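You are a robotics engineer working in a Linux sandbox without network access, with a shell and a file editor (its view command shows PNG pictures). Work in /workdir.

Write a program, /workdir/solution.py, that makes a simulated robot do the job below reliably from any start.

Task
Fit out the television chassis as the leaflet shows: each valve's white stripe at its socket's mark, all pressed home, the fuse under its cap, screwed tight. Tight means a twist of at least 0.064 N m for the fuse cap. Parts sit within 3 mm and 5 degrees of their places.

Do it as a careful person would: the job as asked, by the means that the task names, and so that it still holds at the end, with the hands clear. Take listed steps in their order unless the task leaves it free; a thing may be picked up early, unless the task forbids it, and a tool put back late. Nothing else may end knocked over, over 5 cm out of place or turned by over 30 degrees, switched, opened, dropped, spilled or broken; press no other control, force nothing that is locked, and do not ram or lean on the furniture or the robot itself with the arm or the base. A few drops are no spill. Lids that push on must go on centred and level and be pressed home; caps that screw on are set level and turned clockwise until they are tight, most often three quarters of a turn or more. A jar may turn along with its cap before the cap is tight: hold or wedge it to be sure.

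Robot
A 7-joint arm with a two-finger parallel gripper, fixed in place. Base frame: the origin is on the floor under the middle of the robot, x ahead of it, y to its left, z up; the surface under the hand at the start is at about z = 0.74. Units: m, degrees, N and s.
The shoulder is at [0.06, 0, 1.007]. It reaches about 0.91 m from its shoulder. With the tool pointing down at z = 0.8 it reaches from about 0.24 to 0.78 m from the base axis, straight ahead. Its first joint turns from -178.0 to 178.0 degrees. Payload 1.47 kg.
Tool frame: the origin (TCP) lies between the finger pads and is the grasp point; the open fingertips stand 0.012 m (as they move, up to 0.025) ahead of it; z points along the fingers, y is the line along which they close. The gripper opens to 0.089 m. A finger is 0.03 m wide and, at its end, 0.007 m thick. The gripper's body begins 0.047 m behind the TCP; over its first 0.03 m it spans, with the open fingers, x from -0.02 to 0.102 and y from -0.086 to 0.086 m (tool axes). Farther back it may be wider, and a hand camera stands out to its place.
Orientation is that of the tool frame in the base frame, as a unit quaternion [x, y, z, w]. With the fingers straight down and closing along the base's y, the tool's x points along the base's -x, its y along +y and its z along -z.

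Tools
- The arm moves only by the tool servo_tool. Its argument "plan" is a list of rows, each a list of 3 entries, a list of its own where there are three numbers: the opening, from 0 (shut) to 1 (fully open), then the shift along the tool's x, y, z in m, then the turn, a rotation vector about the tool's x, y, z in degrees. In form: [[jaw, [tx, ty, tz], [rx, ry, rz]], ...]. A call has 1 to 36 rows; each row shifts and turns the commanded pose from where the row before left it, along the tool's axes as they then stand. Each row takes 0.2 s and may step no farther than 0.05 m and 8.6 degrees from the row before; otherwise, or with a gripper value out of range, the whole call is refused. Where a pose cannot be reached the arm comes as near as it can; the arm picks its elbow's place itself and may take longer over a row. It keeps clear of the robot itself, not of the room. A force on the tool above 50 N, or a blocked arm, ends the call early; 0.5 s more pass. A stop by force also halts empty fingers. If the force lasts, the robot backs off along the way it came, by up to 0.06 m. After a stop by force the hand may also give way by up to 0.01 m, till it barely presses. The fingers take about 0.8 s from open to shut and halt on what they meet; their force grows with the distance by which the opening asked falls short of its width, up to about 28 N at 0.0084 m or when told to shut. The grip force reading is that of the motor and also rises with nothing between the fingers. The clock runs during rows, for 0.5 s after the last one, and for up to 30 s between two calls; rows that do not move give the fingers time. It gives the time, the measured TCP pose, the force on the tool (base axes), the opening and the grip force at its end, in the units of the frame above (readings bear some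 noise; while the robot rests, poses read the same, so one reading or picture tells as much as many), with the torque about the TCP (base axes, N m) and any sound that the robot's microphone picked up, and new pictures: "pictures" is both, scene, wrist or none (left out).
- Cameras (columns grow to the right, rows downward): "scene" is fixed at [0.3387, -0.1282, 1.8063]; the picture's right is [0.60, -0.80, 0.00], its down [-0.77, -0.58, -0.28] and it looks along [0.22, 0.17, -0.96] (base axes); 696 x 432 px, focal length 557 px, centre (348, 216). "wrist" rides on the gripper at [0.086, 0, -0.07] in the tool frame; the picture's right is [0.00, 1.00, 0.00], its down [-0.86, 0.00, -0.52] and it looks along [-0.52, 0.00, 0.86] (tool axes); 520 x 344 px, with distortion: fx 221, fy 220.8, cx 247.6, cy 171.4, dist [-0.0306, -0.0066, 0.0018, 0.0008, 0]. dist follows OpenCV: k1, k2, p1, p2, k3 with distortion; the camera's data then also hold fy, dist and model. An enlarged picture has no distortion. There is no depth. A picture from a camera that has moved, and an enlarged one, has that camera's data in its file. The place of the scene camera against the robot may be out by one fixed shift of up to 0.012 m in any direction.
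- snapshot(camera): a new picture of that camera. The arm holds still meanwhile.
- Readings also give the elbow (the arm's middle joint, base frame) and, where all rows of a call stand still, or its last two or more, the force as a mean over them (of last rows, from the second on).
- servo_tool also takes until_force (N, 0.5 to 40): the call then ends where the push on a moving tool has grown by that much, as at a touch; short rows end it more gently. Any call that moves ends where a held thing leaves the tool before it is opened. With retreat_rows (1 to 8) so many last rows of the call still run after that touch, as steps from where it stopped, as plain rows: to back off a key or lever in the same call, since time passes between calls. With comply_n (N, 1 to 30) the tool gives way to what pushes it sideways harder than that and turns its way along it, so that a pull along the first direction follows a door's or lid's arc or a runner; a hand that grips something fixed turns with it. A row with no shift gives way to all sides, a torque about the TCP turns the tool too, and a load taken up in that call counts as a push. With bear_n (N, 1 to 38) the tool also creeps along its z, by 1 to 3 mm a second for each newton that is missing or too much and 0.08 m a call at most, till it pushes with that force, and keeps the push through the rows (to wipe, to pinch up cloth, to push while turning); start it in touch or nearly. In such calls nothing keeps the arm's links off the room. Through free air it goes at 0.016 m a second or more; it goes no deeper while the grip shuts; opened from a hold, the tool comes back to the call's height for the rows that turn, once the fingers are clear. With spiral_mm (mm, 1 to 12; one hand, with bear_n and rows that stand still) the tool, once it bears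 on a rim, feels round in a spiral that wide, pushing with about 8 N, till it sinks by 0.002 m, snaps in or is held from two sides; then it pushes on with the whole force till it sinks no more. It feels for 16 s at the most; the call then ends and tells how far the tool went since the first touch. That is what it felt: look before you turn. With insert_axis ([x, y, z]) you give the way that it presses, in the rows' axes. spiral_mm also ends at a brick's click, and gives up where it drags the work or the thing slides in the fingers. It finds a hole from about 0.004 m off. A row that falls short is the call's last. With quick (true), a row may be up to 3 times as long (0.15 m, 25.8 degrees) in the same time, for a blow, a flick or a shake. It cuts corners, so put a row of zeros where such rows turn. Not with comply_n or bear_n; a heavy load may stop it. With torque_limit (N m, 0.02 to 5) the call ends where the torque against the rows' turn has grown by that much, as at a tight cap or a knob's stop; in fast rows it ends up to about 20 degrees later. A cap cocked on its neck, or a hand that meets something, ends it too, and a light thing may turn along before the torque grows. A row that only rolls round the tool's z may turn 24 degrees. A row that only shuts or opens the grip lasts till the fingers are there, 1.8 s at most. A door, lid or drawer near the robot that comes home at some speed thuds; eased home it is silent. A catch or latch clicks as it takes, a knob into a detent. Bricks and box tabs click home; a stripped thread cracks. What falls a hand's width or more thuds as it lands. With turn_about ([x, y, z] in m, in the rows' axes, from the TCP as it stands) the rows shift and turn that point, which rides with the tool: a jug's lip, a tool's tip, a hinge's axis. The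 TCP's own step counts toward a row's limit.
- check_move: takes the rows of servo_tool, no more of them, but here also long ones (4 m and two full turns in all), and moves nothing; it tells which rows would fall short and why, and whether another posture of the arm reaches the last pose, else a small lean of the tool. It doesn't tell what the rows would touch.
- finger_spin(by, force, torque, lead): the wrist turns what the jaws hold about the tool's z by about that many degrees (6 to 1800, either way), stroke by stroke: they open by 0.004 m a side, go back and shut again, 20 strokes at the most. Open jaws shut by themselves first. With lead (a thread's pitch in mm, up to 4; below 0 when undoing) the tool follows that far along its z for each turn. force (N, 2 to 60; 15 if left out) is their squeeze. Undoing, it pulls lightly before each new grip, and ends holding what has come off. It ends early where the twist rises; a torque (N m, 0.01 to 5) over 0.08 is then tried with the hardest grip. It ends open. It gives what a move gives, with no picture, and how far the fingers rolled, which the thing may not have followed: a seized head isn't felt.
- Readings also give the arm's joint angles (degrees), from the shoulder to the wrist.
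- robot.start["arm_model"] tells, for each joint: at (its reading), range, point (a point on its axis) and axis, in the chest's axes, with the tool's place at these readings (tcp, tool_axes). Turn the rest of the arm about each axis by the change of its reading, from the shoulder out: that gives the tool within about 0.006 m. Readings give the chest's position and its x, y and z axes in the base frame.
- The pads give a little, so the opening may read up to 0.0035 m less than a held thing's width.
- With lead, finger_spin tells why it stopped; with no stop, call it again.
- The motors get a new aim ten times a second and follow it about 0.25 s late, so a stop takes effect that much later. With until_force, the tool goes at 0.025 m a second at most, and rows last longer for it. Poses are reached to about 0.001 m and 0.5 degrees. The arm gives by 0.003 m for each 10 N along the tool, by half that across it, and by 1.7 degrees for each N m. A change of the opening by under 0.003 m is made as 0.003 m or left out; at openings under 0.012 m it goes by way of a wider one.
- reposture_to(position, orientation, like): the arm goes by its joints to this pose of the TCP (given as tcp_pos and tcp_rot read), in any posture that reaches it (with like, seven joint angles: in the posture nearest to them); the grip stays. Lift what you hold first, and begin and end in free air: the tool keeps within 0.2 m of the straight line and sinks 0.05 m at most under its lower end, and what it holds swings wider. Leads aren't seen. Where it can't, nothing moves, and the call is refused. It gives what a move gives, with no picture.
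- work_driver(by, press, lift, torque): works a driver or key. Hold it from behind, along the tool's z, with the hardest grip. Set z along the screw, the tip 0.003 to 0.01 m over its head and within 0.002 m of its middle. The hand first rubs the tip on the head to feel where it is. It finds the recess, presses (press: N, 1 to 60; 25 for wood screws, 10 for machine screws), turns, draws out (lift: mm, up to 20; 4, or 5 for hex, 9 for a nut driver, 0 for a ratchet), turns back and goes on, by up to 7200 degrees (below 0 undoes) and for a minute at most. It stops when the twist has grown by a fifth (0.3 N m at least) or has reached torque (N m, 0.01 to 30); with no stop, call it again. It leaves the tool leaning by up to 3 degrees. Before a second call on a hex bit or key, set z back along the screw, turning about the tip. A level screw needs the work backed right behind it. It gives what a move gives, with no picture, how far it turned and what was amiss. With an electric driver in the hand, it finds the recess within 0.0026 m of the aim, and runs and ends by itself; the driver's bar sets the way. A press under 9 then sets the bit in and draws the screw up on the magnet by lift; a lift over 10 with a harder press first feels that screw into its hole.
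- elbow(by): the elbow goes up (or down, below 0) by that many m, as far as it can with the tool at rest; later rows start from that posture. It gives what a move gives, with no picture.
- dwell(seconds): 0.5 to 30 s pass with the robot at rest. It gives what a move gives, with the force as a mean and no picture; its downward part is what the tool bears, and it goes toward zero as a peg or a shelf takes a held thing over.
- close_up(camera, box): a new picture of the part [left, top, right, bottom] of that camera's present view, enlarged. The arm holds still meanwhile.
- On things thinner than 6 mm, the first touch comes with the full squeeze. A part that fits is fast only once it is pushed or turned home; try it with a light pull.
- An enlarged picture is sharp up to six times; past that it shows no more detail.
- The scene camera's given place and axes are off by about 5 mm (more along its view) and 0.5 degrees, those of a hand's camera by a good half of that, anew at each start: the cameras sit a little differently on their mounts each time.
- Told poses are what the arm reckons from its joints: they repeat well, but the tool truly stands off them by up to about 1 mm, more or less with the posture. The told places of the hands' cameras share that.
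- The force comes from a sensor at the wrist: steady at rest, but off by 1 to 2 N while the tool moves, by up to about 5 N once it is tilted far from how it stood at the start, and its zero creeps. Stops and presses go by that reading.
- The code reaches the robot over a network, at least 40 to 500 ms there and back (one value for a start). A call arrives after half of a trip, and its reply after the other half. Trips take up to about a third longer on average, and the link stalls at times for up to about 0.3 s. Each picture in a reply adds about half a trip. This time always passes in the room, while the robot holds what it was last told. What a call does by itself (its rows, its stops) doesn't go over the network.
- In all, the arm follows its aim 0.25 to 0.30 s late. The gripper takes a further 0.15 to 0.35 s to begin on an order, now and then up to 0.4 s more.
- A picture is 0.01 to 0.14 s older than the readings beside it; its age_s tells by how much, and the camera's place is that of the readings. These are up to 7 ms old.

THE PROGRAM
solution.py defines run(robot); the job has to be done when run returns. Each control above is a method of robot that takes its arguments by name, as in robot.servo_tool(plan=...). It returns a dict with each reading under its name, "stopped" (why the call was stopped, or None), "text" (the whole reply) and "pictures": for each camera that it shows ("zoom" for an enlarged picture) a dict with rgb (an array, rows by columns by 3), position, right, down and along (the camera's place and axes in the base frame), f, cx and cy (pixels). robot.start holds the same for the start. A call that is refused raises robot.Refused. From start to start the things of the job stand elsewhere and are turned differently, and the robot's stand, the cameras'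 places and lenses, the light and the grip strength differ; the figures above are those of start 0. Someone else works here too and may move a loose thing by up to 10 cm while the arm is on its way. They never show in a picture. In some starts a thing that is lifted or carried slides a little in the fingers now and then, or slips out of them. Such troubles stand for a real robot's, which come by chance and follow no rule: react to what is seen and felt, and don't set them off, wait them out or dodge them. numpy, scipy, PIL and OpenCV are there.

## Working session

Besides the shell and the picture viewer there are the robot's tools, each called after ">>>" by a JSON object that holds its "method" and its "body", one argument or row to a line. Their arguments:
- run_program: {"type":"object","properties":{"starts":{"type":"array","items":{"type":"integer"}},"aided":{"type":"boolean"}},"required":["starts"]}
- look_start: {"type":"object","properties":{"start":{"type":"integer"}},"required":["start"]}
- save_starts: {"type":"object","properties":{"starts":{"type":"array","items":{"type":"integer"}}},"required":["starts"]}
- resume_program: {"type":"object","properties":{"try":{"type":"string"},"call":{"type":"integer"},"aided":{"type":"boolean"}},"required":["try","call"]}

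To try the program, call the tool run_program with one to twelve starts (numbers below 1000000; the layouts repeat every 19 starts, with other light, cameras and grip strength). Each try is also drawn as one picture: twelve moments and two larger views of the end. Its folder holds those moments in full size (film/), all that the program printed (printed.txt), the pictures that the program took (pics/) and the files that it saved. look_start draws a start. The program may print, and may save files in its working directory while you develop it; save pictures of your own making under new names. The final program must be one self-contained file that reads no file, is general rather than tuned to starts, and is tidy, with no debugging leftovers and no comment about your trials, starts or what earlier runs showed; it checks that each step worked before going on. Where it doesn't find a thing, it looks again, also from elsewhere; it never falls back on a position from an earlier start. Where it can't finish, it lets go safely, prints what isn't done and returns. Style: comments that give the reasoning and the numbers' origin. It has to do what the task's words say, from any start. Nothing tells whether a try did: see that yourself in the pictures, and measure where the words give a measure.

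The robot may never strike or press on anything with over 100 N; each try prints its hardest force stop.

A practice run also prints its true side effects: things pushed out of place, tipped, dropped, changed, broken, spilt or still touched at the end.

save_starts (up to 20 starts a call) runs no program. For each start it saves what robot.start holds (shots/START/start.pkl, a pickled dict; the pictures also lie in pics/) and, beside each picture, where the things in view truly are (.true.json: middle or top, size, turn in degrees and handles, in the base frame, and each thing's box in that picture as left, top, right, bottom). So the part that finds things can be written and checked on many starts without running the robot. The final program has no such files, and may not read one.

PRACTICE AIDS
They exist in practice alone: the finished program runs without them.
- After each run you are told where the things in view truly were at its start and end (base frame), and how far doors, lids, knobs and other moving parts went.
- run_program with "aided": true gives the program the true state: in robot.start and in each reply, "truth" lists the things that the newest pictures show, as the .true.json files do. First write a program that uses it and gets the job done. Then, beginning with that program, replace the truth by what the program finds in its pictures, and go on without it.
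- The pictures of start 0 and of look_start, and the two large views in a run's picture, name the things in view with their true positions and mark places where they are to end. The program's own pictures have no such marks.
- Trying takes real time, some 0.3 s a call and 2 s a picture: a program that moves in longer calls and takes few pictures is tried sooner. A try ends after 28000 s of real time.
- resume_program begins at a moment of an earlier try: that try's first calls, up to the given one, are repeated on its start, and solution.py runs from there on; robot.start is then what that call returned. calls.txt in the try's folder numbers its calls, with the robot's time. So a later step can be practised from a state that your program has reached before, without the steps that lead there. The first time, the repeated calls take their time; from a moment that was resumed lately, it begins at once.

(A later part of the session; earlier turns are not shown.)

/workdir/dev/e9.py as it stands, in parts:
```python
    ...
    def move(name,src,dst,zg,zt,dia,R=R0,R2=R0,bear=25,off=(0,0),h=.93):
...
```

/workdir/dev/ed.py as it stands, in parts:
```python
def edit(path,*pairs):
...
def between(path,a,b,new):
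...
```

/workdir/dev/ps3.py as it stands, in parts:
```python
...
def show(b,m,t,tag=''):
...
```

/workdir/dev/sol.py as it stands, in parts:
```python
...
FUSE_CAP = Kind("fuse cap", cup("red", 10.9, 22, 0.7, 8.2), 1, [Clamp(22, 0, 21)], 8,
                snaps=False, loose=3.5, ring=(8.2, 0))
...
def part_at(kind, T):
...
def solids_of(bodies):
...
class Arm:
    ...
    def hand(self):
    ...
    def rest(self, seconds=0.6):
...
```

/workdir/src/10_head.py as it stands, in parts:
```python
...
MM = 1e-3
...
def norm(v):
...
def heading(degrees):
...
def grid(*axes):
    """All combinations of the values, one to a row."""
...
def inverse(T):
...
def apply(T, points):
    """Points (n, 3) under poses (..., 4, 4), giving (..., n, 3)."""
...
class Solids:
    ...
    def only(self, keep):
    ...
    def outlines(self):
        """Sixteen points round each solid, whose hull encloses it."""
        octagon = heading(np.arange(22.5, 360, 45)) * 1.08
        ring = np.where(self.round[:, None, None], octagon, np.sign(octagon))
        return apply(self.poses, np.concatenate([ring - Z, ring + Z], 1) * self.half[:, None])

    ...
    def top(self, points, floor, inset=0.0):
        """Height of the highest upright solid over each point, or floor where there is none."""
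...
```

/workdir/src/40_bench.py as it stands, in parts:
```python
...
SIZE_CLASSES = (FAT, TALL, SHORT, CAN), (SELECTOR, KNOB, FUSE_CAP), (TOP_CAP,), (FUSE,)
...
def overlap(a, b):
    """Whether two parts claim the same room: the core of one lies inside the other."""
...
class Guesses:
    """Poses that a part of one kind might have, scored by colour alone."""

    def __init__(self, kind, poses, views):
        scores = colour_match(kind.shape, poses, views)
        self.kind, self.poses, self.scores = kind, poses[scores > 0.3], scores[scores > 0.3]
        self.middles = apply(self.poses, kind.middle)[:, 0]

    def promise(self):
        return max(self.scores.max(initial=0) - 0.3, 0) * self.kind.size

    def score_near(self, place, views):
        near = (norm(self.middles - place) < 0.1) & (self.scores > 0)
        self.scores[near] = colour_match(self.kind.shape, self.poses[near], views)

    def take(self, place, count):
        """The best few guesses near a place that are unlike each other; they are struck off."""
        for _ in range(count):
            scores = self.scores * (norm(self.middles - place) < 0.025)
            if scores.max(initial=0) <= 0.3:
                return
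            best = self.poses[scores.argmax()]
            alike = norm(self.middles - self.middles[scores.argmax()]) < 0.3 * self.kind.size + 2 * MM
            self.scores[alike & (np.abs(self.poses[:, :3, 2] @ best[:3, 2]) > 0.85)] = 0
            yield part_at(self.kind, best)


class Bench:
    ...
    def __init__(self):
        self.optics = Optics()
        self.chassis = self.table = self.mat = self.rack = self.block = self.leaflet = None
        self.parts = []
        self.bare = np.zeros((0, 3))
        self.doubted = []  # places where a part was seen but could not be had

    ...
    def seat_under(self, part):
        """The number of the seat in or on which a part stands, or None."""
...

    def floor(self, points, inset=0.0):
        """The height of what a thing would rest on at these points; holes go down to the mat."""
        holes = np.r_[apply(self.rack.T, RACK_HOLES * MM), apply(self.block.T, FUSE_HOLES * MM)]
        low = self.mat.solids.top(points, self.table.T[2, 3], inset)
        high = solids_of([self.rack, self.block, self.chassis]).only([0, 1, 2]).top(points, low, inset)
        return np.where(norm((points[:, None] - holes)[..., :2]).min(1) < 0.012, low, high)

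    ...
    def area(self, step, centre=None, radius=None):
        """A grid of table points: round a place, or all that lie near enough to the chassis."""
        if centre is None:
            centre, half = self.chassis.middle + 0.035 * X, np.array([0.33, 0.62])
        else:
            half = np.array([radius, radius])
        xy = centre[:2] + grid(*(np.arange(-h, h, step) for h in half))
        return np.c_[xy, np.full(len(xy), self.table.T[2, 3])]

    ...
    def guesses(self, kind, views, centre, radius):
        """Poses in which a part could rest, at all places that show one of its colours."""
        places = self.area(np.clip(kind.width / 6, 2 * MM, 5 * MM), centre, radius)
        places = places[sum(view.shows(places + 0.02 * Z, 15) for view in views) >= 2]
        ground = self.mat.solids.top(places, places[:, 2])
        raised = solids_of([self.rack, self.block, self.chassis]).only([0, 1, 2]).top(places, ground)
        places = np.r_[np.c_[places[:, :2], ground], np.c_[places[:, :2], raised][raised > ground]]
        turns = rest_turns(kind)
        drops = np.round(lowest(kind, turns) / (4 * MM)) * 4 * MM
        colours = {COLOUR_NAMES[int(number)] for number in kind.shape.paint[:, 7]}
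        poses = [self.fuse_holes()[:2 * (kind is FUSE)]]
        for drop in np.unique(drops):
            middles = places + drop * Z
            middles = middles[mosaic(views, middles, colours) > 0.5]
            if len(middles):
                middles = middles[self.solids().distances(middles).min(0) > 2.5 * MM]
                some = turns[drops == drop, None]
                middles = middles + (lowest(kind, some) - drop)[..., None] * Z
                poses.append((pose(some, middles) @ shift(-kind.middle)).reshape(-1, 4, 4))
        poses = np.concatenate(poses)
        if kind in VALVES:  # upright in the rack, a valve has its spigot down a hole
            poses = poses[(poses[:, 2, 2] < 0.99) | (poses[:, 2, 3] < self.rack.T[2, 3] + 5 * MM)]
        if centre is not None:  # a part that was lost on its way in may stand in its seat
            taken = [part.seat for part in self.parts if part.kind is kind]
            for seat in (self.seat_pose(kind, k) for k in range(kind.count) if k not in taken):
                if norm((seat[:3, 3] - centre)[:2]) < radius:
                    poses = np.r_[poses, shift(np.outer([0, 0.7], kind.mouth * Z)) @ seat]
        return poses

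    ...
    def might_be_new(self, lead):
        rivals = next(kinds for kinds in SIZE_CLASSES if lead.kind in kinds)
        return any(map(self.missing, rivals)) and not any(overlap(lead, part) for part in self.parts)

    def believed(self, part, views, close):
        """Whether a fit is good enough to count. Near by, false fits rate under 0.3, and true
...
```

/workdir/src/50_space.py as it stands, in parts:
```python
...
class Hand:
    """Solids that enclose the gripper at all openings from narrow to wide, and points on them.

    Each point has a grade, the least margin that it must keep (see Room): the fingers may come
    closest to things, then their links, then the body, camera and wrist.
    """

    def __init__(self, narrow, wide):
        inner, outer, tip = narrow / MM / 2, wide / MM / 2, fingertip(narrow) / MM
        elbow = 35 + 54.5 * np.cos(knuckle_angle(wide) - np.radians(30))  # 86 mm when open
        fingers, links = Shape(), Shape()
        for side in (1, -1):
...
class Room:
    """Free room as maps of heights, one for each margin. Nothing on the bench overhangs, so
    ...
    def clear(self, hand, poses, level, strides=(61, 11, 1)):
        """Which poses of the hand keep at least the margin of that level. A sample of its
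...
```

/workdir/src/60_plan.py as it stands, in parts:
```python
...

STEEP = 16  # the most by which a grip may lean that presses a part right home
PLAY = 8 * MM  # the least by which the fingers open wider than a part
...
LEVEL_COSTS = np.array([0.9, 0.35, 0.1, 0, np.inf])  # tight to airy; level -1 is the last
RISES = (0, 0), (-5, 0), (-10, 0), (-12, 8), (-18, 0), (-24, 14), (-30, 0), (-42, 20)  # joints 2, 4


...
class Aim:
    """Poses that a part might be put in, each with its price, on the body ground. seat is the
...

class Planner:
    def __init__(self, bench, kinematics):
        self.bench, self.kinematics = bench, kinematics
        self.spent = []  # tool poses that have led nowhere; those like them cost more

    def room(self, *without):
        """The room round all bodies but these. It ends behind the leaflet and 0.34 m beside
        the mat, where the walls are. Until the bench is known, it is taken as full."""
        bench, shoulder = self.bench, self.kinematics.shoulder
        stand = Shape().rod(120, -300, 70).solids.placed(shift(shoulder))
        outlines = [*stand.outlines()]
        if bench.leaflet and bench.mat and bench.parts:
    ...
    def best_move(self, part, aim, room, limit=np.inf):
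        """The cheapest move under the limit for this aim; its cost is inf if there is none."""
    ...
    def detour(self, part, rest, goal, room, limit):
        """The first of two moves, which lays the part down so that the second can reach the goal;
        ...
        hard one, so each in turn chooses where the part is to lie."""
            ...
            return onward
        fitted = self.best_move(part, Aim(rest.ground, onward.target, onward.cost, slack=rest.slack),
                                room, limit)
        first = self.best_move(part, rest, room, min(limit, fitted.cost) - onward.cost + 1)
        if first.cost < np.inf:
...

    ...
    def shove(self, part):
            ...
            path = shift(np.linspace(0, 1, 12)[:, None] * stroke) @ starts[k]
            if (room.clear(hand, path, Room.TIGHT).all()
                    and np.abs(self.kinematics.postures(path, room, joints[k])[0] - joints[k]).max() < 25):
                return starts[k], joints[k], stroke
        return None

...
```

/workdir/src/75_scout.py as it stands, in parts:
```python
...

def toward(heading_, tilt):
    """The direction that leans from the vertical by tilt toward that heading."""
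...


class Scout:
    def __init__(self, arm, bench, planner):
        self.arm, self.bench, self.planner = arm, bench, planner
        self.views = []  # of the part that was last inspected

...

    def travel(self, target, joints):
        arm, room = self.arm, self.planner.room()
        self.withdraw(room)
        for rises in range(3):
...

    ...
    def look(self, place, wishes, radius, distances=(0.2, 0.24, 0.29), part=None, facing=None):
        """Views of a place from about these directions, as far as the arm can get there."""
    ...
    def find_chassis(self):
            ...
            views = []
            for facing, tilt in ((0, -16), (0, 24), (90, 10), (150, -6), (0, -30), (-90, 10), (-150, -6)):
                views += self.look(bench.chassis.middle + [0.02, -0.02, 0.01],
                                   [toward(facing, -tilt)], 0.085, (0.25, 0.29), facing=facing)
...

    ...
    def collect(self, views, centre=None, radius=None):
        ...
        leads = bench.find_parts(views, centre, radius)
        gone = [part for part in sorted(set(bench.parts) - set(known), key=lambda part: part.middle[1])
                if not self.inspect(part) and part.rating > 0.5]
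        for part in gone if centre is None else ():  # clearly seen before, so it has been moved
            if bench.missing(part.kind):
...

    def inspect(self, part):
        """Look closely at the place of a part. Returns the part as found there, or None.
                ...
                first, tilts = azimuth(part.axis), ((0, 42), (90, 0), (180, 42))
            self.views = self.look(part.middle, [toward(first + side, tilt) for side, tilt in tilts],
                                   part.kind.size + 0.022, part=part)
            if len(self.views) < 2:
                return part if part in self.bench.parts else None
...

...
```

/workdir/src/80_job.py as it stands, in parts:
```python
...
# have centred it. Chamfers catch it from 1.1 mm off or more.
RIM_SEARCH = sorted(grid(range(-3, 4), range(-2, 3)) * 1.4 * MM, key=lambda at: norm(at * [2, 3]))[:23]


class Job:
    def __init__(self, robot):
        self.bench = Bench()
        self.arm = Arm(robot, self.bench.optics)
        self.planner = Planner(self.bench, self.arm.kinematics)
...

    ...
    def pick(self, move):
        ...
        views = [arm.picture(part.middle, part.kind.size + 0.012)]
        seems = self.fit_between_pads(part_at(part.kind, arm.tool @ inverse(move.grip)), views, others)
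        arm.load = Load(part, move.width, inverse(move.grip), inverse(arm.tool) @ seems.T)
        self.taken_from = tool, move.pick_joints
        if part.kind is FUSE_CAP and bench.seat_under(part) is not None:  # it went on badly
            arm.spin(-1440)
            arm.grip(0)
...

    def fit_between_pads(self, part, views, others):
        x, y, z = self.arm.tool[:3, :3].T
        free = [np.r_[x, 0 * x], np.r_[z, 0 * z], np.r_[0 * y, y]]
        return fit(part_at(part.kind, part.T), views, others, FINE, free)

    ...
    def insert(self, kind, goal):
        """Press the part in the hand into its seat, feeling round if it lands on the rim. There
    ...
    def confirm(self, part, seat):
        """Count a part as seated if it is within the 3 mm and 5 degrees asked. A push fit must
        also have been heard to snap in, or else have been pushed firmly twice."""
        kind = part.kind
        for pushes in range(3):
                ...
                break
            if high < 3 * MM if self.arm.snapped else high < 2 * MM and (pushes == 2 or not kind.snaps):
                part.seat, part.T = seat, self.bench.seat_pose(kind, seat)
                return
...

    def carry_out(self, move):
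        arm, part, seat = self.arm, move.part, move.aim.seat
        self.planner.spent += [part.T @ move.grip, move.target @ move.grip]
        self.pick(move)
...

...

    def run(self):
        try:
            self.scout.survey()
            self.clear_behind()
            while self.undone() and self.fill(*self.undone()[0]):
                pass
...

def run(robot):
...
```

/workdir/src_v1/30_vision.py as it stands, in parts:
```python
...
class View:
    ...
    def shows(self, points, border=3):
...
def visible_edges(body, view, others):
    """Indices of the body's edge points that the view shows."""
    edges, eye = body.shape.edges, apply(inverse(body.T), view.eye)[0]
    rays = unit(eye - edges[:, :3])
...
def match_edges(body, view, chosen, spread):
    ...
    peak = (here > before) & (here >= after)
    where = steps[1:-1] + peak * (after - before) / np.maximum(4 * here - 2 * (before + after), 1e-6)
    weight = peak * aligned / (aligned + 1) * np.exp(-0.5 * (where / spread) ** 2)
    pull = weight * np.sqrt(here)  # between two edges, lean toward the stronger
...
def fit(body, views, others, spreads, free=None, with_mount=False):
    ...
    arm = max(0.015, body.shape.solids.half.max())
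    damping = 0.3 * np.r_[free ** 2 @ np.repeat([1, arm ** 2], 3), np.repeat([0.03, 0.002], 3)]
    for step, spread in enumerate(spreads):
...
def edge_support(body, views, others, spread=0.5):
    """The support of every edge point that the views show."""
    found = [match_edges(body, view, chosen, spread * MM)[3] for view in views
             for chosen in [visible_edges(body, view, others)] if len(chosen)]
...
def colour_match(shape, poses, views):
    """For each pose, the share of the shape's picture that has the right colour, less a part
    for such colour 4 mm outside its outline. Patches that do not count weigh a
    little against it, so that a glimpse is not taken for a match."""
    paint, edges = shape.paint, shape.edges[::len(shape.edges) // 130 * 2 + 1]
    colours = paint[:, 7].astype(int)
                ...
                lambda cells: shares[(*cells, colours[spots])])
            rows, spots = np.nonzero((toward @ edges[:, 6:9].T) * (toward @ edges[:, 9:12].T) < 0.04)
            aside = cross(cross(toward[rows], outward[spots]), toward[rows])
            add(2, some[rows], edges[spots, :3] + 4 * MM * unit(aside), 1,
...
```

```bash
cd /workdir && cat dev/trace.py | head -120; grep -n -i "stripe\|seat_error" runs/028_start3/log.txt | head -60
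```

```text
# ---- development trace (not part of the final program)
import time as _time, pickle as _pickle, traceback as _tb
np.set_printoptions(suppress=True, linewidth=200, precision=1)
class _Proxy:
    def __init__(s, robot):
        s._r = robot; s.start = robot.start; s.Refused = robot.Refused; s.calls = 0; s.pics = 0; s.clock = 0; s.truth = {}; s.last = {}; s.newest = []
    def __getattr__(s, name):
        f = getattr(s._r, name)
        def call(**kw):
            s.calls += 1
            try: r = f(**kw)
            except s.Refused as e: _log('   REFUSED', name, e); raise
            s.clock = r.get('clock', s.clock); s.last = r
            if name == 'close_up':
                s.pics += 1; r['pictures']['zoom']['n'] = s.pics; s.newest = r.get('truth') or []
            if name == 'finger_spin': _log('   spin', kw, r['text'][-420:].replace('\n', ' | '))
            if r.get('heard') or r.get('stopped'): _log('   !', name, r.get('heard'), r.get('stopped'), r.get('wrist_force'))
            return r
        return call
_P = None; _J = None; _F = None; _T0 = _time.time(); _S = []
def _log(*a):
    _F.write('%4d %4d %4d %4d ' % (_time.time() - _T0, _P.clock, _P.calls, _P.pics) + ' '.join(str(x) for x in a) + '\n'); _F.flush()
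_NAME = {'tall valve': TALL, 'short valve': SHORT, 'fat valve': FAT, 'screening can': CAN, 'valve top cap': TOP_CAP, 'fuse cap': FUSE_CAP, 'round knob': KNOB, 'cartridge fuse': FUSE, 'voltage selector': SELECTOR}
def _d(p):
    if p is None: return 'None'
    return '%s(%.1f,%.1f,%.1f|t%.0f a%.0f r%.2f)' % (p.kind.name, *p.middle * 1e3, angle(p.axis, Z), azimuth(p.axis if abs(p.axis[2]) < .999 else p.T[:3, 0]), p.rating)
def _t(p):
    if p is None: return ''
    c = [x for x in _P.newest if _NAME.get(x['name']) is p.kind]
    if not c: return 'T-'
    x = min(c, key=lambda x: norm(p.middle - x['centre']))
    return 'T%s t%s y%s' % ((np.array(x['centre']) - p.middle) * 1e3, x['tilt'], x['yaw'])
def _state(tag, **extra):
    b = _J.bench
    _S.append(dict(tag=tag, calls=_P.calls, pics=_P.pics, mount=b.optics.mount.copy(), grey=b.optics.grey.copy(), colours=b.optics.colours.copy(), bare=b.bare,
        fixtures={k: getattr(b, k).T.copy() for k in ('chassis', 'table', 'mat', 'rack', 'block', 'leaflet') if getattr(b, k)},
        parts=[(p.kind.name, p.T.copy(), p.seat, p.keyed) for p in b.parts], joints=_J.arm.joints, tool=_J.arm.tool, truth=_P.newest, **extra))
    return 's%d' % (len(_S) - 1)
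_PICS = {}
def _wrap(cls, name, before=None, after=None):
    f = getattr(cls, name)
    def g(self, *a, **k):
        t = _time.time(); n = before(self, *a, **k) if before else None
        r = f(self, *a, **k)
        if after: after(self, r, n, _time.time() - t, *a, **k)
        return r
    setattr(cls, name, g)
def _m(m):
    if m.cost == np.inf: return 'NONE ' + _d(m.part)
    a = m.part.T @ m.grip; c = m.target @ m.grip; b = _J.bench; G = {id(b.table): 'table', id(b.rack): 'rack', id(b.chassis): 'chassis'}
    return '%s -> %s %s t%.0f %s w%.0f cost %.2f pitch %.0f tilt %.0f/%.0f roll %.0f %s %s' % (_d(m.part), G.get(id(m.aim.ground)), m.aim.seat, angle(m.target[:3, 2], Z), m.target[:3, 3] * 1e3, m.width * 1e3, m.cost, angle(m.grip[:3, 2], -Z), angle(a[:3, 2], -Z), angle(c[:3, 2], -Z), abs(90 - angle(a[:3, 1], Z)), m.pick_joints.astype(int), m.place_joints.astype(int))
_wrap(View, '__init__', after=lambda s, r, n, t, picture, optics, in_front: (setattr(s, 'n', picture.get('n')), _PICS.__setitem__(s.n, (_J.arm.tool, _J.arm.width, _P.newest))))
_wrap(Bench, 'calibrate', after=lambda s, r, n, t, views: _log('calibrate', len(views), 'sup %.2f' % r, s.chassis.T[:3, 3] * 1e3, '%.2f' % azimuth(s.chassis.T[:3, 0]), s.optics.mount[:3] * 1e3, np.degrees(s.optics.mount[3:]) * 10))
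_wrap(Bench, 'find_fixtures', after=lambda s, r, n, t, views: _log('fixtures', r, [(f.middle * 1e3).astype(int).tolist() for f in s.fixtures]))
_wrap(Scout, 'collect', lambda s, views, *a: _log('collect', _state('collect', views=[v.n for v in views], args=a)), lambda s, r, n, t, *a: _log('collected; missing', [k.name for k in KINDS if s.bench.missing(k)]))
_wrap(Bench, 'recognise', lambda s, part, views: (_d(part), _state('recognise', views=[v.n for v in views], part=(part.kind.name, part.T.copy()))), lambda s, r, n, t, part, views: _log(' recognise', n[1], len(views), n[0], '=>', _d(r), _t(r)))
_wrap(Scout, 'read_stripe', after=lambda s, r, n, t, v: _log(' stripe', r if r is None else 'yaw %.1f' % wrap(azimuth(v.T[:3, 0]) + r - 90), _t(v)))
_wrap(Planner, 'next_move', lambda s, part, *a: _state('plan', part=(part.kind.name, part.T.copy())), lambda s, r, n, t, *a: _log('plan', n, _m(r), '%.1fs' % t))
_wrap(Planner, 'shove', after=lambda s, r, n, t, p: _log('shove', _d(p), r and (r[0][:3, 3] * 1e3, angle(r[0][:3, 2], -Z), r[1], r[2] * 1e3)))
_wrap(Job, 'pick', lambda s, m: (m.part.middle, _state('pick', part=(m.part.kind.name, m.part.T.copy()), grip=m.grip)), lambda s, r, n, t, m: _log(' picked', n[1], 'w %.1f' % (s.arm.width * 1e3), 'corr', (m.part.middle - n[0]) * 1e3))
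def _held(s): return s.arm.held
_wrap(Job, 'has_slid', lambda s: _state('slid', part=(s.arm.load[0].kind.name, s.arm.tool @ s.arm.load.T), seems=s.arm.load.seems), lambda s, r, n, t: _log(' slid', n, r, _d(_held(s)), _t(_held(s))))
_wrap(Job, 'locate_chassis', lambda s, v: (s.bench.chassis.T, _state('chassis', views=[x.n for x in v])), lambda s, r, n, t, v: _log(' chassis', n[1], (s.bench.chassis.T - n[0])[:3, 3] * 1e3, s.bench.chassis.T[:3, 3] * 1e3, '%.2f' % azimuth(s.bench.chassis.T[:3, 0])))
_wrap(Job, 'seat_error', lambda s, p, seat: _state('seat', part=(p.kind.name, p.T.copy()), seat=seat), lambda s, r, n, t, p, seat: _log(' seat', n, r and '%.1f %.1f %.1f %.1f' % (r[0] * 1e3, r[1] * 1e3, r[2], r[3]), _d(p), _t(p)))
_PRESS = None
def _slid(s, r, n, t, *a, **k):
    if _PRESS is not None: _PRESS[2].append('%.1f:%.0f' % ((s.tool[2, 3] - _PRESS[0][2, 3]) * 1e3, s.force[2] - _PRESS[1][2])); _PRESS[3].append(norm((s.force - _PRESS[1])[:2]))
def _press0(s, goal, *a):
    global _PRESS
    _PRESS = (goal, s.force, [], [0])
def _press1(s, r, n, t, goal, *a):
    global _PRESS
    _log(' press', ' '.join(_PRESS[2]), 'lat %.1f' % max(_PRESS[3]), 'off', (s.tool - goal)[:2, 3] * 1e3); _PRESS = None
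_wrap(Arm, 'slide', after=_slid); _wrap(Arm, 'press', _press0, _press1)
def _hop(s, r, n, t, joints, *a):
    if np.abs(s.joints - joints).max() > 20 or norm(s.tool[:3, 3] - s.aim[:3, 3]) > .004: _log('   hop off', joints.astype(int), s.joints.astype(int), (s.tool - s.aim)[:3, 3] * 1e3)
_wrap(Arm, 'hop', after=_hop)
_wrap(Arm, 'approach', after=lambda s, r, n, t, T: (norm((s.tool - T)[:3, 3]) > .0012 or np.degrees(norm(rotation_vector(s.tool[:3, :3].T @ T[:3, :3]))) > .8) and _log('   approach off', (s.tool - T)[:3, 3] * 1e3, np.degrees(rotation_vector(s.tool[:3, :3].T @ T[:3, :3]))))
_wrap(Planner, 'viewpoint', after=lambda s, r, n, t, place, wish, *a: r is None and _log('   no viewpoint', place * 1e3, wish))
_init = Trouble.__init__; _TR = []
def _trouble(s, *a):
    global _PRESS
    _init(s, *a); _TR.append(a[0][:40]); _log('TROUBLE', _state('trouble'), *a, _PRESS and ' '.join(_PRESS[2]) or ''); _PRESS = None
Trouble.__init__ = _trouble
def run(robot):
    global _P, _J, _F
    _F = open('log.txt', 'w'); _P = _Proxy(robot); _J = Job(_P)
    try: _J.run()
    except BaseException: _log(_tb.format_exc()); print(_tb.format_exc()[-900:])
    print('troubles:', '; '.join(_TR)[:400])
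    _state('end'); _pickle.dump((_S, _PICS, {k: v for k, v in robot.start.items() if k != 'pictures'}), open('states.pkl', 'wb'))
    import resource; print('mem %d MB' % (resource.getrusage(resource.RUSAGE_SELF).ru_maxrss / 1024), end=' ')
    print('real %d s, clock %d, calls %d, pics %d, undone %d' % (_time.time() - _T0, _P.clock, _P.calls, _P.pics, len(_J.undone())))
31: 216  393  307   94  stripe yaw -139.8 T[ 0.8 -0.7  0.2] t0 y-140.0
48: 278  517  405  113  stripe yaw 108.1 T[ 0.5 -1.   0.2] t0 y108.0
71: 363  684  534  138  stripe yaw -164.3 T[ 0.8 -0.5  0.7] t0 y-165.0
98: 512  905  687  168  stripe yaw -90.1 T[ 0.9 -0.9  0.2] t0 y-90.0
109: 564  979  745  180  stripe yaw -29.9 T[ 0.6 -0.9  0.2] t0 y-30.0
127: 643 1105  840  198  stripe yaw 164.0 T[ 0.7 -1.1  0.2] t0 y164.0
150: 743 1284  971  224  stripe yaw -145.9 T[ 0.4 -1.   0.2] t0 y-146.0
```

```bash
cd /workdir && for r in runs/028_start*; do echo $r; grep -n " seat s" $r/log.txt | grep valve | cut -c1-170; done; sed -n 95,165p runs/028_start3/log.txt | cut -c1-230
```

```text
runs/028_start29
39: 300  473  350   99  seat s29 0.4 0.1 0.5 0.0 tall valve(631.6,-166.3,828.5|t0 a-11 r0.60) T[ 0.4 -0.7  1.5] t0 y-90.0
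56: 371  602  445  117  seat s42 0.3 -0.1 0.9 0.6 tall valve(631.9,-100.8,828.3|t1 a4 r0.58) T[ 1.1 -0.2  1.7] t0 y-90.0
79: 486  787  575  143  seat s60 0.2 1.4 0.6 0.4 fat valve(632.0,-15.0,834.3|t1 a9 r0.52) T[ 1.  -0.  -0.3] t0 y-91.0
100: 592  940  691  166  seat s76 0.6 -0.3 0.3 0.4 short valve(563.4,-166.6,817.1|t0 a-6 r0.62) T[ 0.6 -0.4  0.9] t0 y-90.0
117: 670 1074  786  185  seat s89 0.5 0.1 0.2 0.4 short valve(563.2,-100.4,817.5|t0 a9 r0.57) T[ 0.8 -0.6  1.5] t0 y-90.0
134: 749 1202  878  204  seat s102 0.5 0.3 0.2 0.1 short valve(563.3,-32.3,817.7|t0 a8 r0.55) T[ 0.7 -0.7  1.3] t0 y-90.0
151: 823 1328  970  222  seat s115 0.7 0.7 0.3 0.6 short valve(563.1,35.8,818.1|t0 a8 r0.59) T[ 0.9 -0.8 -0.1] t0 y-89.0
runs/028_start3
40: 251  457  358  102  seat s30 0.2 0.6 1.1 0.4 tall valve(632.3,-66.4,829.4|t1 a-14 r0.65) T[ 0.7 -0.6  0.6] t1 y-90.0
57: 315  578  453  121  seat s43 0.2 0.5 0.9 0.3 tall valve(632.1,-0.2,829.3|t1 a15 r0.67) T[ 0.9 -0.8  0.7] t1 y-90.0
80: 402  746  582  146  seat s61 0.2 1.7 1.0 0.3 fat valve(632.1,85.9,835.0|t1 a13 r0.66) T[ 0.9 -0.9 -1. ] t1 y-91.0
107: 556  962  731  176  seat s82 0.3 0.3 0.8 1.6 short valve(563.8,-66.5,818.1|t1 a-17 r0.63) T[ 0.2 -0.5  0.9] t1 y-89.0
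118: 616 1047  796  188  seat s90 0.6 0.4 0.3 0.2 short valve(563.5,-0.1,818.2|t0 a15 r0.61) T[ 0.5 -0.9  0.8] t0 y-90.0
136: 686 1168  886  206  seat s103 0.4 0.7 0.8 3.2 short valve(563.7,67.7,818.5|t1 a6 r0.62) T[ 0.3 -0.7  0.5] t1 y-87.0
159: 783 1344 1016  232  seat s121 0.5 0.6 0.6 0.5 short valve(563.3,135.7,818.4|t1 a13 r0.64) T[ 0.7 -0.7  0.6] t0 y-90.0
runs/028_start30
46: 273  520  371  103  seat s33 0.8 2.1 1.4 1.8 tall valve(633.3,-64.9,831.7|t1 a17 r0.61) T[-0.3 -2.1 -1.7] t1 y-90.0
64: 342  659  468  122  seat s46 0.8 2.2 0.2 1.2 tall valve(633.1,0.1,831.7|t0 a8 r0.63) T[-0.1 -1.1 -1.7] t0 y-90.0
81: 410  791  560  140  seat s59 1.0 2.5 0.5 2.0 fat valve(632.9,85.0,836.5|t0 a18 r0.62) T[-0.9 -0.  -2.5] t0 y-90.0
102: 509  941  672  163  seat s75 1.0 2.2 1.6 0.4 short valve(564.9,-65.7,820.7|t2 a15 r0.58) T[-0.9 -1.3 -1.7] t0 y-91.0
113: 564 1026  734  175  seat s83 1.1 2.7 0.7 0.2 short valve(564.6,1.0,821.2|t1 a9 r0.61) T[-0.6 -2.  -2.2] t1 y-90.0
124: 622 1117  798  187  seat s91 1.5 1.4 0.3 0.9 short valve(564.8,66.9,819.9|t0 a-3 r0.60) T[-0.8  0.1 -0.9] t0 y-90.0
142: 703 1260  899  206  seat s104 1.6 1.3 0.6 0.3 short valve(564.6,134.9,819.8|t1 a-8 r0.58) T[-0.6  0.1 -1.8] t0 y-91.0
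runs/028_start48
39: 278  599  362   99  seat s29 0.7 0.8 0.9 0.9 tall valve(633.2,-166.9,829.9|t1 a7 r0.57) T[-0.2 -0.1  0.1] t1 y-90.0
56: 359  758  458  117  seat s42 0.6 0.3 0.9 0.8 tall valve(633.0,-100.7,829.4|t1 a10 r0.60) T[-0.  -0.3  0.6] t0 y-90.0
79: 481  977  590  143  seat s60 0.7 2.1 0.6 0.1 fat valve(633.0,-14.9,835.6|t1 a14 r0.60) T[ 0.  -0.1 -1.6] t1 y-90.0
100: 599 1165  704  166  seat s76 0.8 0.4 0.5 0.9 short valve(564.5,-166.6,818.4|t1 a15 r0.59) T[-0.5 -0.4  0.6] t0 y-91.0
117: 685 1322  798  185  seat s89 0.5 0.6 0.6 1.2 short valve(564.6,-100.0,818.6|t1 a12 r0.60) T[-0.6  0.   0.4] t1 y-89.0
134: 767 1481  894  204  seat s102 0.8 0.9 0.6 3.0 short valve(564.5,-32.1,818.9|t1 a-13 r0.60) T[-0.5  0.1  0.1] t0 y-88.0
151: 843 1631  984  222  seat s115 0.8 0.8 1.4 1.6 short valve(564.4,35.3,818.8|t1 a-10 r0.58) T[-0.4 -0.3  0.2] t0 y-89.0
runs/028_start53
39: 289  623  358   99  seat s29 1.1 1.5 1.2 0.5 tall valve(633.1,-166.8,830.0|t1 a7 r0.59) T[-0.1 -0.2  0. ] t1 y-90.0
50: 347  725  418  110  seat s37 0.5 1.2 1.3 0.7 tall valve(633.6,-100.4,829.6|t1 a9 r0.60) T[-0.6 -0.6  0.4] t1 y-90.0
61: 408  836  481  122  seat s45 0.4 2.1 1.2 0.6 fat valve(633.2,-14.2,835.1|t1 a-8 r0.60) T[-0.2 -0.8 -1.1] t1 y-90.0
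82: 526 1023  591  144  seat s61 1.0 0.7 0.4 1.0 short valve(564.7,-166.2,818.1|t0 a15 r0.58) T[-0.7 -0.8  0.9] t0 y-89.0
94: 599 1126  652  156  seat s69 0.8 1.3 0.9 1.2 short valve(564.4,-100.2,818.7|t1 a13 r0.61) T[-0.4  0.2  0.3] t0 y-90.0
111: 686 1287  743  174  seat s82 0.5 1.1 1.0 0.8 short valve(564.5,-31.9,818.5|t1 a-15 r0.62) T[-0.5 -1.1  0.5] t1 y-90.0
128: 779 1447  836  193  seat s95 0.6 0.6 0.7 0.9 short valve(564.3,36.0,818.0|t1 a-16 r0.60) T[-0.3  0.   1. ] t0 y-90.0
 504  887  672  164  chassis s75 [0.4 0.4 0. ] [566.2  78.6 784.3] 0.09
 504  887  672  164  seat s74 0.9 0.9 0.0 0.0 top cap(631.7,85.0,882.1|t0 a0 r0.77) T[ 0.3 -0.  -0.1] t0 y-24.0
 510  902  684  167  recognise s76 3 short valve(495.1,310.7,782.8|t0 a17 r0.61) => short valve(495.1,310.9,782.8|t0 a16 r0.63) T[ 0.9 -0.9  0.2] t0 y-90.0
 512  905  687  168  stripe yaw -90.1 T[ 0.9 -0.9  0.2] t0 y-90.0
 512  905  687  168 plan s77 short valve(495.1,310.9,782.8|t0 a-0 r0.63) -> chassis 0 t0 [564.4 -66.4 796.3] w28 cost 0.45 pitch 0 tilt 0/0 roll 0 [ 35  24   0 112   0  42  20] [ -7  16   0 118   0  45 -22] 0.2s
 519  918  695  170  picked s78 w 28.8 corr [0. 0. 0.]
 523  924  700  171  slid s79 False short valve(564.6,-65.1,852.8|t0 a0 r0.00) T[ 1.4  0.1 -2.8] t0 y-89.0
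 523  924  701  172  chassis s80 [-0.4  0.   0. ] [565.8  78.7 784.3] 0.12
 526  927  703  173  slid s81 False short valve(564.2,-67.0,833.0|t0 a0 r0.00) T[ 0.8 -0.  -3. ] t0 y-89.0
 544  941  715  173    ! servo_tool snap None [3.6, -2.2, 12.6]
 547  944  717  173  press 12.9:2 12.3:4 10.1:3 9.8:5 9.6:7 9.2:8 8.5:10 8.1:13 7.7:14 7.3:17 3.4:13 3.5:3 3.5:0 lat 3.5 off [-0.9 -0.5]
 556  962  731  176  chassis s83 [ 0.4 -0.1  0. ] [566.1  78.6 784.3] -0.01
 556  962  731  176  seat s82 0.3 0.3 0.8 1.6 short valve(563.8,-66.5,818.1|t1 a-17 r0.63) T[ 0.2 -0.5  0.9] t1 y-89.0
 563  974  742  179  recognise s84 3 short valve(623.3,310.7,782.8|t0 a55 r0.60) => short valve(623.4,310.9,782.8|t0 a51 r0.61) T[ 0.6 -0.9  0.2] t0 y-30.0
 564  979  745  180  stripe yaw -29.9 T[ 0.6 -0.9  0.2] t0 y-30.0
 564  979  745  180 plan s85 short valve(623.4,310.9,782.8|t0 a60 r0.61) -> chassis 1 t0 [564.1  -0.4 796.3] w28 cost 0.54 pitch 0 tilt 0/0 roll 0 [ 28  44   0  80   0  55 -16] [  0  16   0 119   0  44  14] 0.2s
 572  993  753  182  picked s86 w 28.8 corr [0. 0. 0.]
 578 1001  759  183  slid s87 False short valve(564.7,-0.0,853.2|t0 a0 r0.00) T[0.3 0.  0.8] t1 y-90.0
 578 1001  760  184  chassis s88 [-0.   0.3  0. ] [566.1  78.8 784.3] 0.02
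 583 1003  762  185  slid s89 False short valve(564.2,-0.7,833.6|t0 a0 r0.00) T[-0.2 -0.3  0.4] t1 y-90.0
 604 1022  778  185    ! servo_tool snap None [3.9, -0.4, 15.4]
 608 1026  781  185  press 12.7:0 11.9:1 10.2:2 9.5:3 7.8:4 6.7:4 6.3:6 6.3:8 5.9:11 5.4:12 4.9:14 4.6:16 4.1:18 3.9:20 -0.1:16 0.0:4 0.1:3 0.2:-1 lat 4.0 off [ 0.1 -0. ]
 616 1047  796  188  chassis s91 [-0.  -0.1  0. ] [566.1  78.8 784.3] -0.03
 616 1047  796  188  seat s90 0.6 0.4 0.3 0.2 short valve(563.5,-0.1,818.2|t0 a15 r0.61) T[ 0.5 -0.9  0.8] t0 y-90.0
 621 1060  807  191  recognise s92 3 short valve(477.0,464.9,756.9|t81 a-99 r0.75) => short valve(477.0,465.3,757.8|t84 a-100 r0.77) T[ 1.  -1.3  0.2] t81 y22.0
 622 1060  807  191 plan s93 short valve(477.0,465.3,757.8|t84 a-100 r0.77) -> rack None t0 [495.5 310.5 761.3] w28 cost 5.57 pitch 60 tilt 28/60 roll 15 [ 50  33   0 117  20   0 125] [ 53  40   0 141  38 -61   1] 0.8s
 627 1073  815  193  picked s94 w 29.2 corr [0. 0. 0.]
 628 1075  817  193    REFUSED reposture_to it found no way there; nothing moved
 632 1083  822  194  slid s95 False short valve(495.4,310.6,814.0|t0 a19 r0.00) T[-0.4  0.4 -0. ] t3 y166.0
 633 1085  824  195  slid s96 False short valve(495.5,311.1,786.7|t0 a19 r0.00) T[-0.5 -0.1  0.3] t3 y166.0
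 636 1089  827  195  press 2.5:-0 1.2:-0 1.2:2 lat 0.2 off [-0.1  0.6]
 643 1105  840  198  recognise s97 3 short valve(495.5,310.5,782.8|t0 a19 r0.77) => short valve(495.3,311.1,782.8|t0 a19 r0.62) T[ 0.7 -1.1  0.2] t0 y164.0
 643 1105  840  198  stripe yaw 164.0 T[ 0.7 -1.1  0.2] t0 y164.0
 643 1105  840  198 plan s98 short valve(495.3,311.1,782.8|t0 a-106 r0.62) -> chassis 2 t0 [564.1  67.8 796.3] w28 cost 0.57 pitch 0 tilt 0/0 roll 0 [ 35  24   0 112   0  42  81] [  7  16   0 118   0  45 -52] 0.2s
 650 1119  848  200  picked s99 w 28.8 corr [0. 0. 0.]
 654 1126  853  201  slid s100 False short valve(564.2,67.5,852.9|t0 a-0 r0.00) T[-0.2 -0.5  0.1] t0 y-88.0
 654 1126  854  202  chassis s101 [-0.2  0.2  0. ] [565.9  78.9 784.3] 0.03
 656 1128  856  203  slid s102 False short valve(563.8,67.2,833.2|t0 a-0 r0.00) T[ 0.2 -0.2 -0.2] t0 y-88.0
 676 1147  871  203    ! servo_tool snap None [4.1, 0.6, 13.4]
 678 1149  873  203  press 12.5:0 11.1:2 9.9:3 9.7:5 7.7:4 7.4:6 7.0:8 6.8:9 6.3:11 5.8:13 5.4:15 5.0:17 4.9:19 0.9:14 1.2:5 1.4:2 lat 4.4 off [ 1.  -0.8]
 686 1168  886  206  chassis s104 [ 0.1 -0.   0. ] [566.   78.9 784.3] -0.01
 686 1168  886  206  seat s103 0.4 0.7 0.8 3.2 short valve(563.7,67.7,818.5|t1 a6 r0.62) T[ 0.3 -0.7  0.5] t1 y-87.0
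 691 1180  896  209  recognise s105 3 short valve(527.6,435.6,761.8|t90 a-6 r0.69) => short valve(528.1,435.3,761.8|t90 a-6 r0.76) T[ 0.9 -0.3  0.2] t92 y73.0
 694 1180  896  209 plan s106 short valve(528.1,435.3,761.8|t90 a-6 r0.76) -> table None t90 [ 372.7 -260.5  753.8] w8 cost 6.86 pitch 90 tilt 0/0 roll 0 [45 41  0 90  0 47 52] [-40   8   0 145   0  26 -10] 2.9s
 701 1196  904  211  picked s107 w 8.6 corr [0. 0. 0.]
 705 1206  911  212  slid s108 False short valve(391.2,-271.9,773.5|t90 a-30 r0.00) T[-0.2 -1.1  0.5] t92 y49.0
 706 1207  913  213  slid s109 False short valve(391.0,-271.0,761.4|t90 a-30 r0.00) T[-0.  -1.   0.6] t92 y49.0
 712 1218  921  213  press 6.2:-0 5.3:-0 3.1:-0 2.0:-0 0.5:-0 -0.4:1 -0.9:4 -0.6:1 lat 0.3 off [-0.7 -0.1]
 717 1233  933  216  recognise s110 3 short valve(391.3,-271.3,753.8|t90 a-30 r0.76) => short valve(389.9,-271.9,753.8|t90 a-31 r0.72) T[ 1.1 -0.1  0.2] t92 y49.0
 717 1233  933  216 plan s111 short valve(389.9,-271.9,753.8|t90 a-31 r0.72) -> rack None t0 [495.5 380.5 761.3] w28 cost 3.40 pitch 60 tilt 30/60 roll 0 [-37  34   0 101  -3  73  -4] [ 37  39   0 139  -7 -58   0] 0.2s
 724 1247  941  218  picked s112 w 28.4 corr [0. 0. 0.]
 728 1256  947  219  slid s113 False short valve(496.1,380.0,814.1|t0 a32 r0.00) T[-0.1  0.   0.9] t5 y-146.0
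 730 1258  949  220  slid s114 False short valve(495.3,379.4,786.9|t0 a32 r0.00) T[-0.3 -0.4  1.1] t5 y-146.0
 735 1265  954  220  press 3.0:0 1.1:0 0.4:1 0.2:4 0.5:2 lat 1.6 off [ 0.7 -0.5]
 742 1281  968  223  recognise s115 3 short valve(495.5,380.5,782.8|t0 a32 r0.72) => short valve(493.6,379.0,782.8|t0 a16 r0.64) T[ 0.4 -1.   0.2] t0 y-146.0
 743 1284  971  224  stripe yaw -145.9 T[ 0.4 -1.   0.2] t0 y-146.0
 743 1284  971  224 plan s116 short valve(493.6,379.0,782.8|t0 a-56 r0.64) -> chassis 3 t0 [564.  135.9 796.3] w28 cost 0.55 pitch 0 tilt 0/0 roll 0 [ 41  31   0 101   0  46  67] [ 15  19   0 114   0  46 -14] 0.2s
 749 1297  979  226  picked s117 w 28.8 corr [0. 0. 0.]
 753 1304  984  227  slid s118 False short valve(564.3,136.5,852.8|t0 a-0 r0.00) T[-0.3 -0.5  1.2] t0 y-90.0
 754 1304  985  228  chassis s119 [0. 0. 0.] [566.   78.9 784.3] 0.04
 756 1306  987  229  slid s120 False short valve(563.9,136.3,832.7|t0 a-0 r0.00) T[ 0.1 -0.3  1.3] t0 y-90.0
 773 1324 1002  229    ! servo_tool snap None [2.9, 0.7, 12.0]
 776 1326 1004  229  press 11.9:0 10.7:1 9.4:2 8.9:4 8.5:6 8.5:8 5.8:7 5.4:9 5.4:10 4.7:12 4.3:13 4.1:16 3.8:17 -0.3:14 -0.3:4 -0.2:0 lat 2.9 off [ 0.2 -0.7]
 783 1344 1016  232  chassis s122 [-0.3 -0.   0. ] [565.7  78.9 784.3] -0.02
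 783 1344 1016  232  seat s121 0.5 0.6 0.6 0.5 short valve(563.3,135.7,818.4|t1 a13 r0.64) T[ 0.7 -0.7  0.6] t0 y-90.0
 787 1354 1025  235  recognise s123 3 screening can(331.3,328.7,775.8|t0 a98 r0.78) => screening can(331.1,331.6,775.8|t0 a111 r0.46) T[ 0.9 -0.6  0.2] t0 y96.0
 788 1354 1025  235 plan s124 screening can(331.1,331.6,775.8|t0 a111 r0.46) -> chassis 0 t0 [563.7 -66.1 784.8] w38 cost 0.88 pitch 0 tilt 0/0 roll 0 [ 50   8   0 137   0  33   0] [ -7  15   0 117   0  46  -7] 0.3s
 792 1366 1033  237  picked s125 w 38.9 corr [0. 0. 0.]
 794 1369 1035  237    hop off [ -7  -1   0 111   0  59  -7] [ 18  -1 -25 111   0  59  -7] [ 0.1  0.9 -0.3]
 796 1373 1038  238  slid s126 False screening can(563.7,-66.4,912.0|t0 a60 r0.00) T[0.3 0.4 1. ] t0 y46.0
 796 1373 1039  239  chassis s127 [-0.1 -0.1  0. ] [565.6  78.8 784.3] 0.21
```

```bash
cd /workdir && cp -r src /tmp/src_before_tidy && cat dev/ed.py && cat > /tmp/tidy.py <<'EOF'
import sys
sys.path.insert(0, 'dev')
from ed import *

edit('src/10_head.py',
'''        octagon = heading(np.arange(22.5, 360, 45)) * 1.08
''',
'''        octagon = heading(np.arange(22.5, 360, 45)) * 1.08  # 1 / cos(22.5): round the circle
''')

edit('src/30_vision.py',
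'''    """Indices of the body's edge points that the view shows."""
''',
'''    """Indices of the body's edge points that the view shows. Faces within 6 degrees of edge-on,
    and edges within 18 degrees of end-on, are too foreshortened to measure."""
''',
'''    where = steps[1:-1] + peak * (after - before) / np.maximum(4 * here - 2 * (before + after), 1e-6)
''',
'''    curvature = np.maximum(2 * here - before - after, 5e-7)
    where = steps[1:-1] + peak * (after - before) / (2 * curvature)  # the top of a parabola
''',
'''    damping = 0.3 * np.r_[''',
'''    # A third of one edge point's weight holds back motions that the pictures do not tell.
    damping = 0.3 * np.r_[''',
'''    """The support of every edge point that the views show."""
''',
'''    """The support of every edge point that the views show. Its mean is 0.5 to 0.8 for a true
    pose and under 0.3 for a wrong one, so the bars that it is held against lie in between."""
''',
'''    """For each pose, the share of the shape's picture that has the right colour, less a part
    for such colour 4 mm outside its outline. Patches that do not count weigh a
    little against it, so that a glimpse is not taken for a match."""
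''',
'''    """For each pose, the share of the shape's picture that has the right colour, less a part
    for such colour 4 mm outside its outline. Patches that do not count weigh a little against
    it, so that a glimpse is not taken for a match."""
''',
'''            rows, spots = np.nonzero((toward @ edges[:, 6:9].T) * (toward @ edges[:, 9:12].T) < 0.04)
''',
'''            on_outline = (toward @ edges[:, 6:9].T) * (toward @ edges[:, 9:12].T) < 0.04
            rows, spots = np.nonzero(on_outline)
''')

edit('src/40_bench.py',
'''    """Poses that a part of one kind might have, scored by colour alone."""

    def __init__(self, kind, poses, views):
        scores = colour_match(kind.shape, poses, views)
        self.kind, self.poses, self.scores = kind, poses[scores > 0.3], scores[scores > 0.3]
        self.middles = apply(self.poses, kind.middle)[:, 0]

    def promise(self):
        return max(self.scores.max(initial=0) - 0.3, 0) * self.kind.size
''',
'''    """Poses that a part of one kind might have, scored by colour alone."""
    BAR = 0.3  # a guess that is a grid step off still has about half of its colours right

    def __init__(self, kind, poses, views):
        scores = colour_match(kind.shape, poses, views)
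        good = scores > self.BAR
        self.kind, self.poses, self.scores = kind, poses[good], scores[good]
        self.middles = apply(self.poses, kind.middle)[:, 0]

    def promise(self):
        return max(self.scores.max(initial=0) - self.BAR, 0) * self.kind.size
''',
'''            if scores.max(initial=0) <= 0.3:
                return
            best = self.poses[scores.argmax()]
            alike = norm(self.middles - self.middles[scores.argmax()]) < 0.3 * self.kind.size + 2 * MM
''',
'''            if scores.max(initial=0) <= self.BAR:
                return
            best, middle = self.poses[scores.argmax()], self.middles[scores.argmax()]
            alike = norm(self.middles - middle) < 0.3 * self.kind.size + 2 * MM
''',
'''        self.bare = np.zeros((0, 3))
''',
'''        self.bare = np.zeros((0, 3))  # places where a part may be set down
''',
'''    def floor(self, points, inset=0.0):
''',
'''    def platforms(self):
        """The level tops that stand above the mat: rack, block and the chassis's plate."""
        return solids_of([self.rack, self.block, self.chassis]).only([0, 1, 2])

    def floor(self, points, inset=0.0):
''',
'''        high = solids_of([self.rack, self.block, self.chassis]).only([0, 1, 2]).top(points, low, inset)
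''',
'''        high = self.platforms().top(points, low, inset)
''',
'''        raised = solids_of([self.rack, self.block, self.chassis]).only([0, 1, 2]).top(places, ground)
''',
'''        raised = self.platforms().top(places, ground)
''',
'''        """A grid of table points: round a place, or all that lie near enough to the chassis."""
''',
'''        """A grid of table points: round a place, or else on the mat and 0.2 m all round it."""
''',
'''        rivals = next(kinds for kinds in SIZE_CLASSES if lead.kind in kinds)
        return any(map(self.missing, rivals)) and not any(overlap(lead, part) for part in self.parts)
''',
'''        rivals = next(kinds for kinds in SIZE_CLASSES if lead.kind in kinds)
        known = any(overlap(lead, part) for part in self.parts)
        return any(map(self.missing, rivals)) and not known
''')

edit('src/50_space.py',
'''    """Solids that enclose the gripper at all openings from narrow to wide, and points on them.
''',
'''    """Solids that enclose the gripper at all openings from narrow to wide, and points on them.
    Its sizes are those of the robot's description, filled in from pictures of the hand.
''')

edit('src/60_plan.py',
'''STEEP = 16  #''',
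'''# All that speaks against a move is summed as one cost. An easy move from straight above comes
# to about 0.5; a tool tilted to 60 degrees adds as much again, and the tightest margin 0.9.
STEEP = 16  #''',
'''RISES = (0, 0), (-5, 0), (-10, 0), (-12, 8), (-18, 0), (-24, 14), (-30, 0), (-42, 20)  # joints 2, 4
''',
'''# Changes of the second and fourth joint that lift the hand higher and higher.
RISES = (0, 0), (-5, 0), (-10, 0), (-12, 8), (-18, 0), (-24, 14), (-30, 0), (-42, 20)
''',
'''        fitted = self.best_move(part, Aim(rest.ground, onward.target, onward.cost, slack=rest.slack),
                                room, limit)
''',
'''        chosen = Aim(rest.ground, onward.target, onward.cost, slack=rest.slack)
        fitted = self.best_move(part, chosen, room, limit)
''',
'''            if (room.clear(hand, path, Room.TIGHT).all()
                    and np.abs(self.kinematics.postures(path, room, joints[k])[0] - joints[k]).max() < 25):
                return starts[k], joints[k], stroke
''',
'''            if room.clear(hand, path, Room.TIGHT).all():
                postures, _ = self.kinematics.postures(path, room, joints[k])
                if np.abs(postures - joints[k]).max() < 25:  # else the wrist would flip
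                    return starts[k], joints[k], stroke
''')

edit('src/75_scout.py',
'''def toward(heading_, tilt):''',
'''# Heading of the hand and tilt of the view: all round, so that a shift of the camera's mount can
# be told from a turn of it.
CALIBRATION_VIEWS = (0, -16), (0, 24), (90, 10), (150, -6), (0, -30), (-90, 10), (-150, -6)


def toward(heading_, tilt):''',
'''            for facing, tilt in ((0, -16), (0, 24), (90, 10), (150, -6), (0, -30), (-90, 10), (-150, -6)):
''',
'''            for facing, tilt in CALIBRATION_VIEWS:
''',
'''class Scout:
    def __init__''',
'''class Scout:
    """Takes the hand from place to place, and keeps the model of the bench up to date."""

    def __init__''',
'''    def travel(self, target, joints):
''',
'''    def travel(self, target, joints):
        """Go through free air to a tool pose, in that posture."""
''',
'''        gone = [part for part in sorted(set(bench.parts) - set(known), key=lambda part: part.middle[1])
                if not self.inspect(part) and part.rating > 0.5]
''',
'''        new = sorted(set(bench.parts) - set(known), key=lambda part: part.middle[1])
        gone = [part for part in new if not self.inspect(part) and part.rating > 0.5]
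''',
'''            self.views = self.look(part.middle, [toward(first + side, tilt) for side, tilt in tilts],
                                   part.kind.size + 0.022, part=part)
''',
'''            wishes = [toward(first + side, tilt) for side, tilt in tilts]
            self.views = self.look(part.middle, wishes, part.kind.size + 0.022, part=part)
''')

edit('src/80_job.py',
'''RIM_SEARCH = sorted(grid(range(-3, 4), range(-2, 3)) * 1.4 * MM, key=lambda at: norm(at * [2, 3]))[:23]
''',
'''RIM_SEARCH = sorted(grid(range(-3, 4), range(-2, 3)) * 1.4 * MM,
                    key=lambda at: norm(at * [2, 3]))[:23]
''',
'''class Job:
    def __init__''',
'''class Job:
    """Fills the seats one by one. Every step checks itself and raises Trouble if it failed."""

    def __init__''',
'''        seems = self.fit_between_pads(part_at(part.kind, arm.tool @ inverse(move.grip)), views, others)
''',
'''        planned = part_at(part.kind, arm.tool @ inverse(move.grip))
        seems = self.fit_between_pads(planned, views, others)
''',
'''        if part.kind is FUSE_CAP and bench.seat_under(part) is not None:  # it went on badly
''',
'''        if part.kind is FUSE_CAP and bench.seat_under(part) is not None:  # on badly: unscrew it
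''',
'''    def fit_between_pads(self, part, views, others):
''',
'''    def fit_between_pads(self, part, views, others):
        """A fit of the part in the hand, which can only slide and pivot in the pads' plane."""
''',
'''            if high < 3 * MM if self.arm.snapped else high < 2 * MM and (pushes == 2 or not kind.snaps):
                part.seat''',
'''            pressed = self.arm.snapped or pushes == 2 or not kind.snaps
            if pressed and high < (3 if self.arm.snapped else 2) * MM:
                part.seat''',
'''        """Count a part as seated if it is within the 3 mm and 5 degrees asked. A push fit must
        also have been heard to snap in, or else have been pushed firmly twice."""
''',
'''        """Count a part as seated if it is within the 3 mm and 5 degrees asked, less a degree for
        the measuring. A push fit must also have been heard to snap in, or else have been pushed
        firmly twice; without the snap to go by, its height is held to 2 mm."""
''',
'''    def carry_out(self, move):
''',
'''    def carry_out(self, move):
        """Take a part to its target: set it down lightly, or fit it and check the result."""
''',
'''    def run(self):
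        try:
''',
'''    def run(self):
        """Do the job, and stop at a seat that cannot be filled, since the order is binding.
        A last look from high up takes the hand clear."""
        try:
''')

edit('src/60_plan.py',
'''class Planner:
    def __init__''',
'''class Planner:
    """Chooses grips, resting places, viewpoints and ways. It moves nothing."""

    def __init__''')
EOF
python3 /tmp/tidy.py && for f in src/*.py; do echo "$f: head $(head -3 $f | grep -c '^$') tail $(tail -3 $f | grep -c '^$')"; done; cat src/*.py | awk 'length > 100 {print length": "$0}'
```

```text
def edit(path,*pairs):
    p='/workdir/src/'+path if '/' not in path else path; s=open(p).read()
    for a,b in zip(pairs[::2],pairs[1::2]):
        assert s.count(a)==1,(path,s.count(a),a[:80]); s=s.replace(a,b)
    open(p,'w').write(s)
def between(path,a,b,new):
    p='/workdir/src/'+path if '/' not in path else path; s=open(p).read(); assert s.count(a)==1,(a,s.count(a)); i=s.index(a); j=s.index(b,i) if b else len(s)
    open(p,'w').write(s[:i]+new+s[j:])
src/10_head.py: head 1 tail 2
src/20_model.py: head 0 tail 2
src/30_vision.py: head 0 tail 2
src/40_bench.py: head 0 tail 0
src/50_space.py: head 0 tail 0
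src/60_plan.py: head 0 tail 0
src/70_arm.py: head 2 tail 0
src/75_scout.py: head 2 tail 0
src/80_job.py: head 2 tail 1
```

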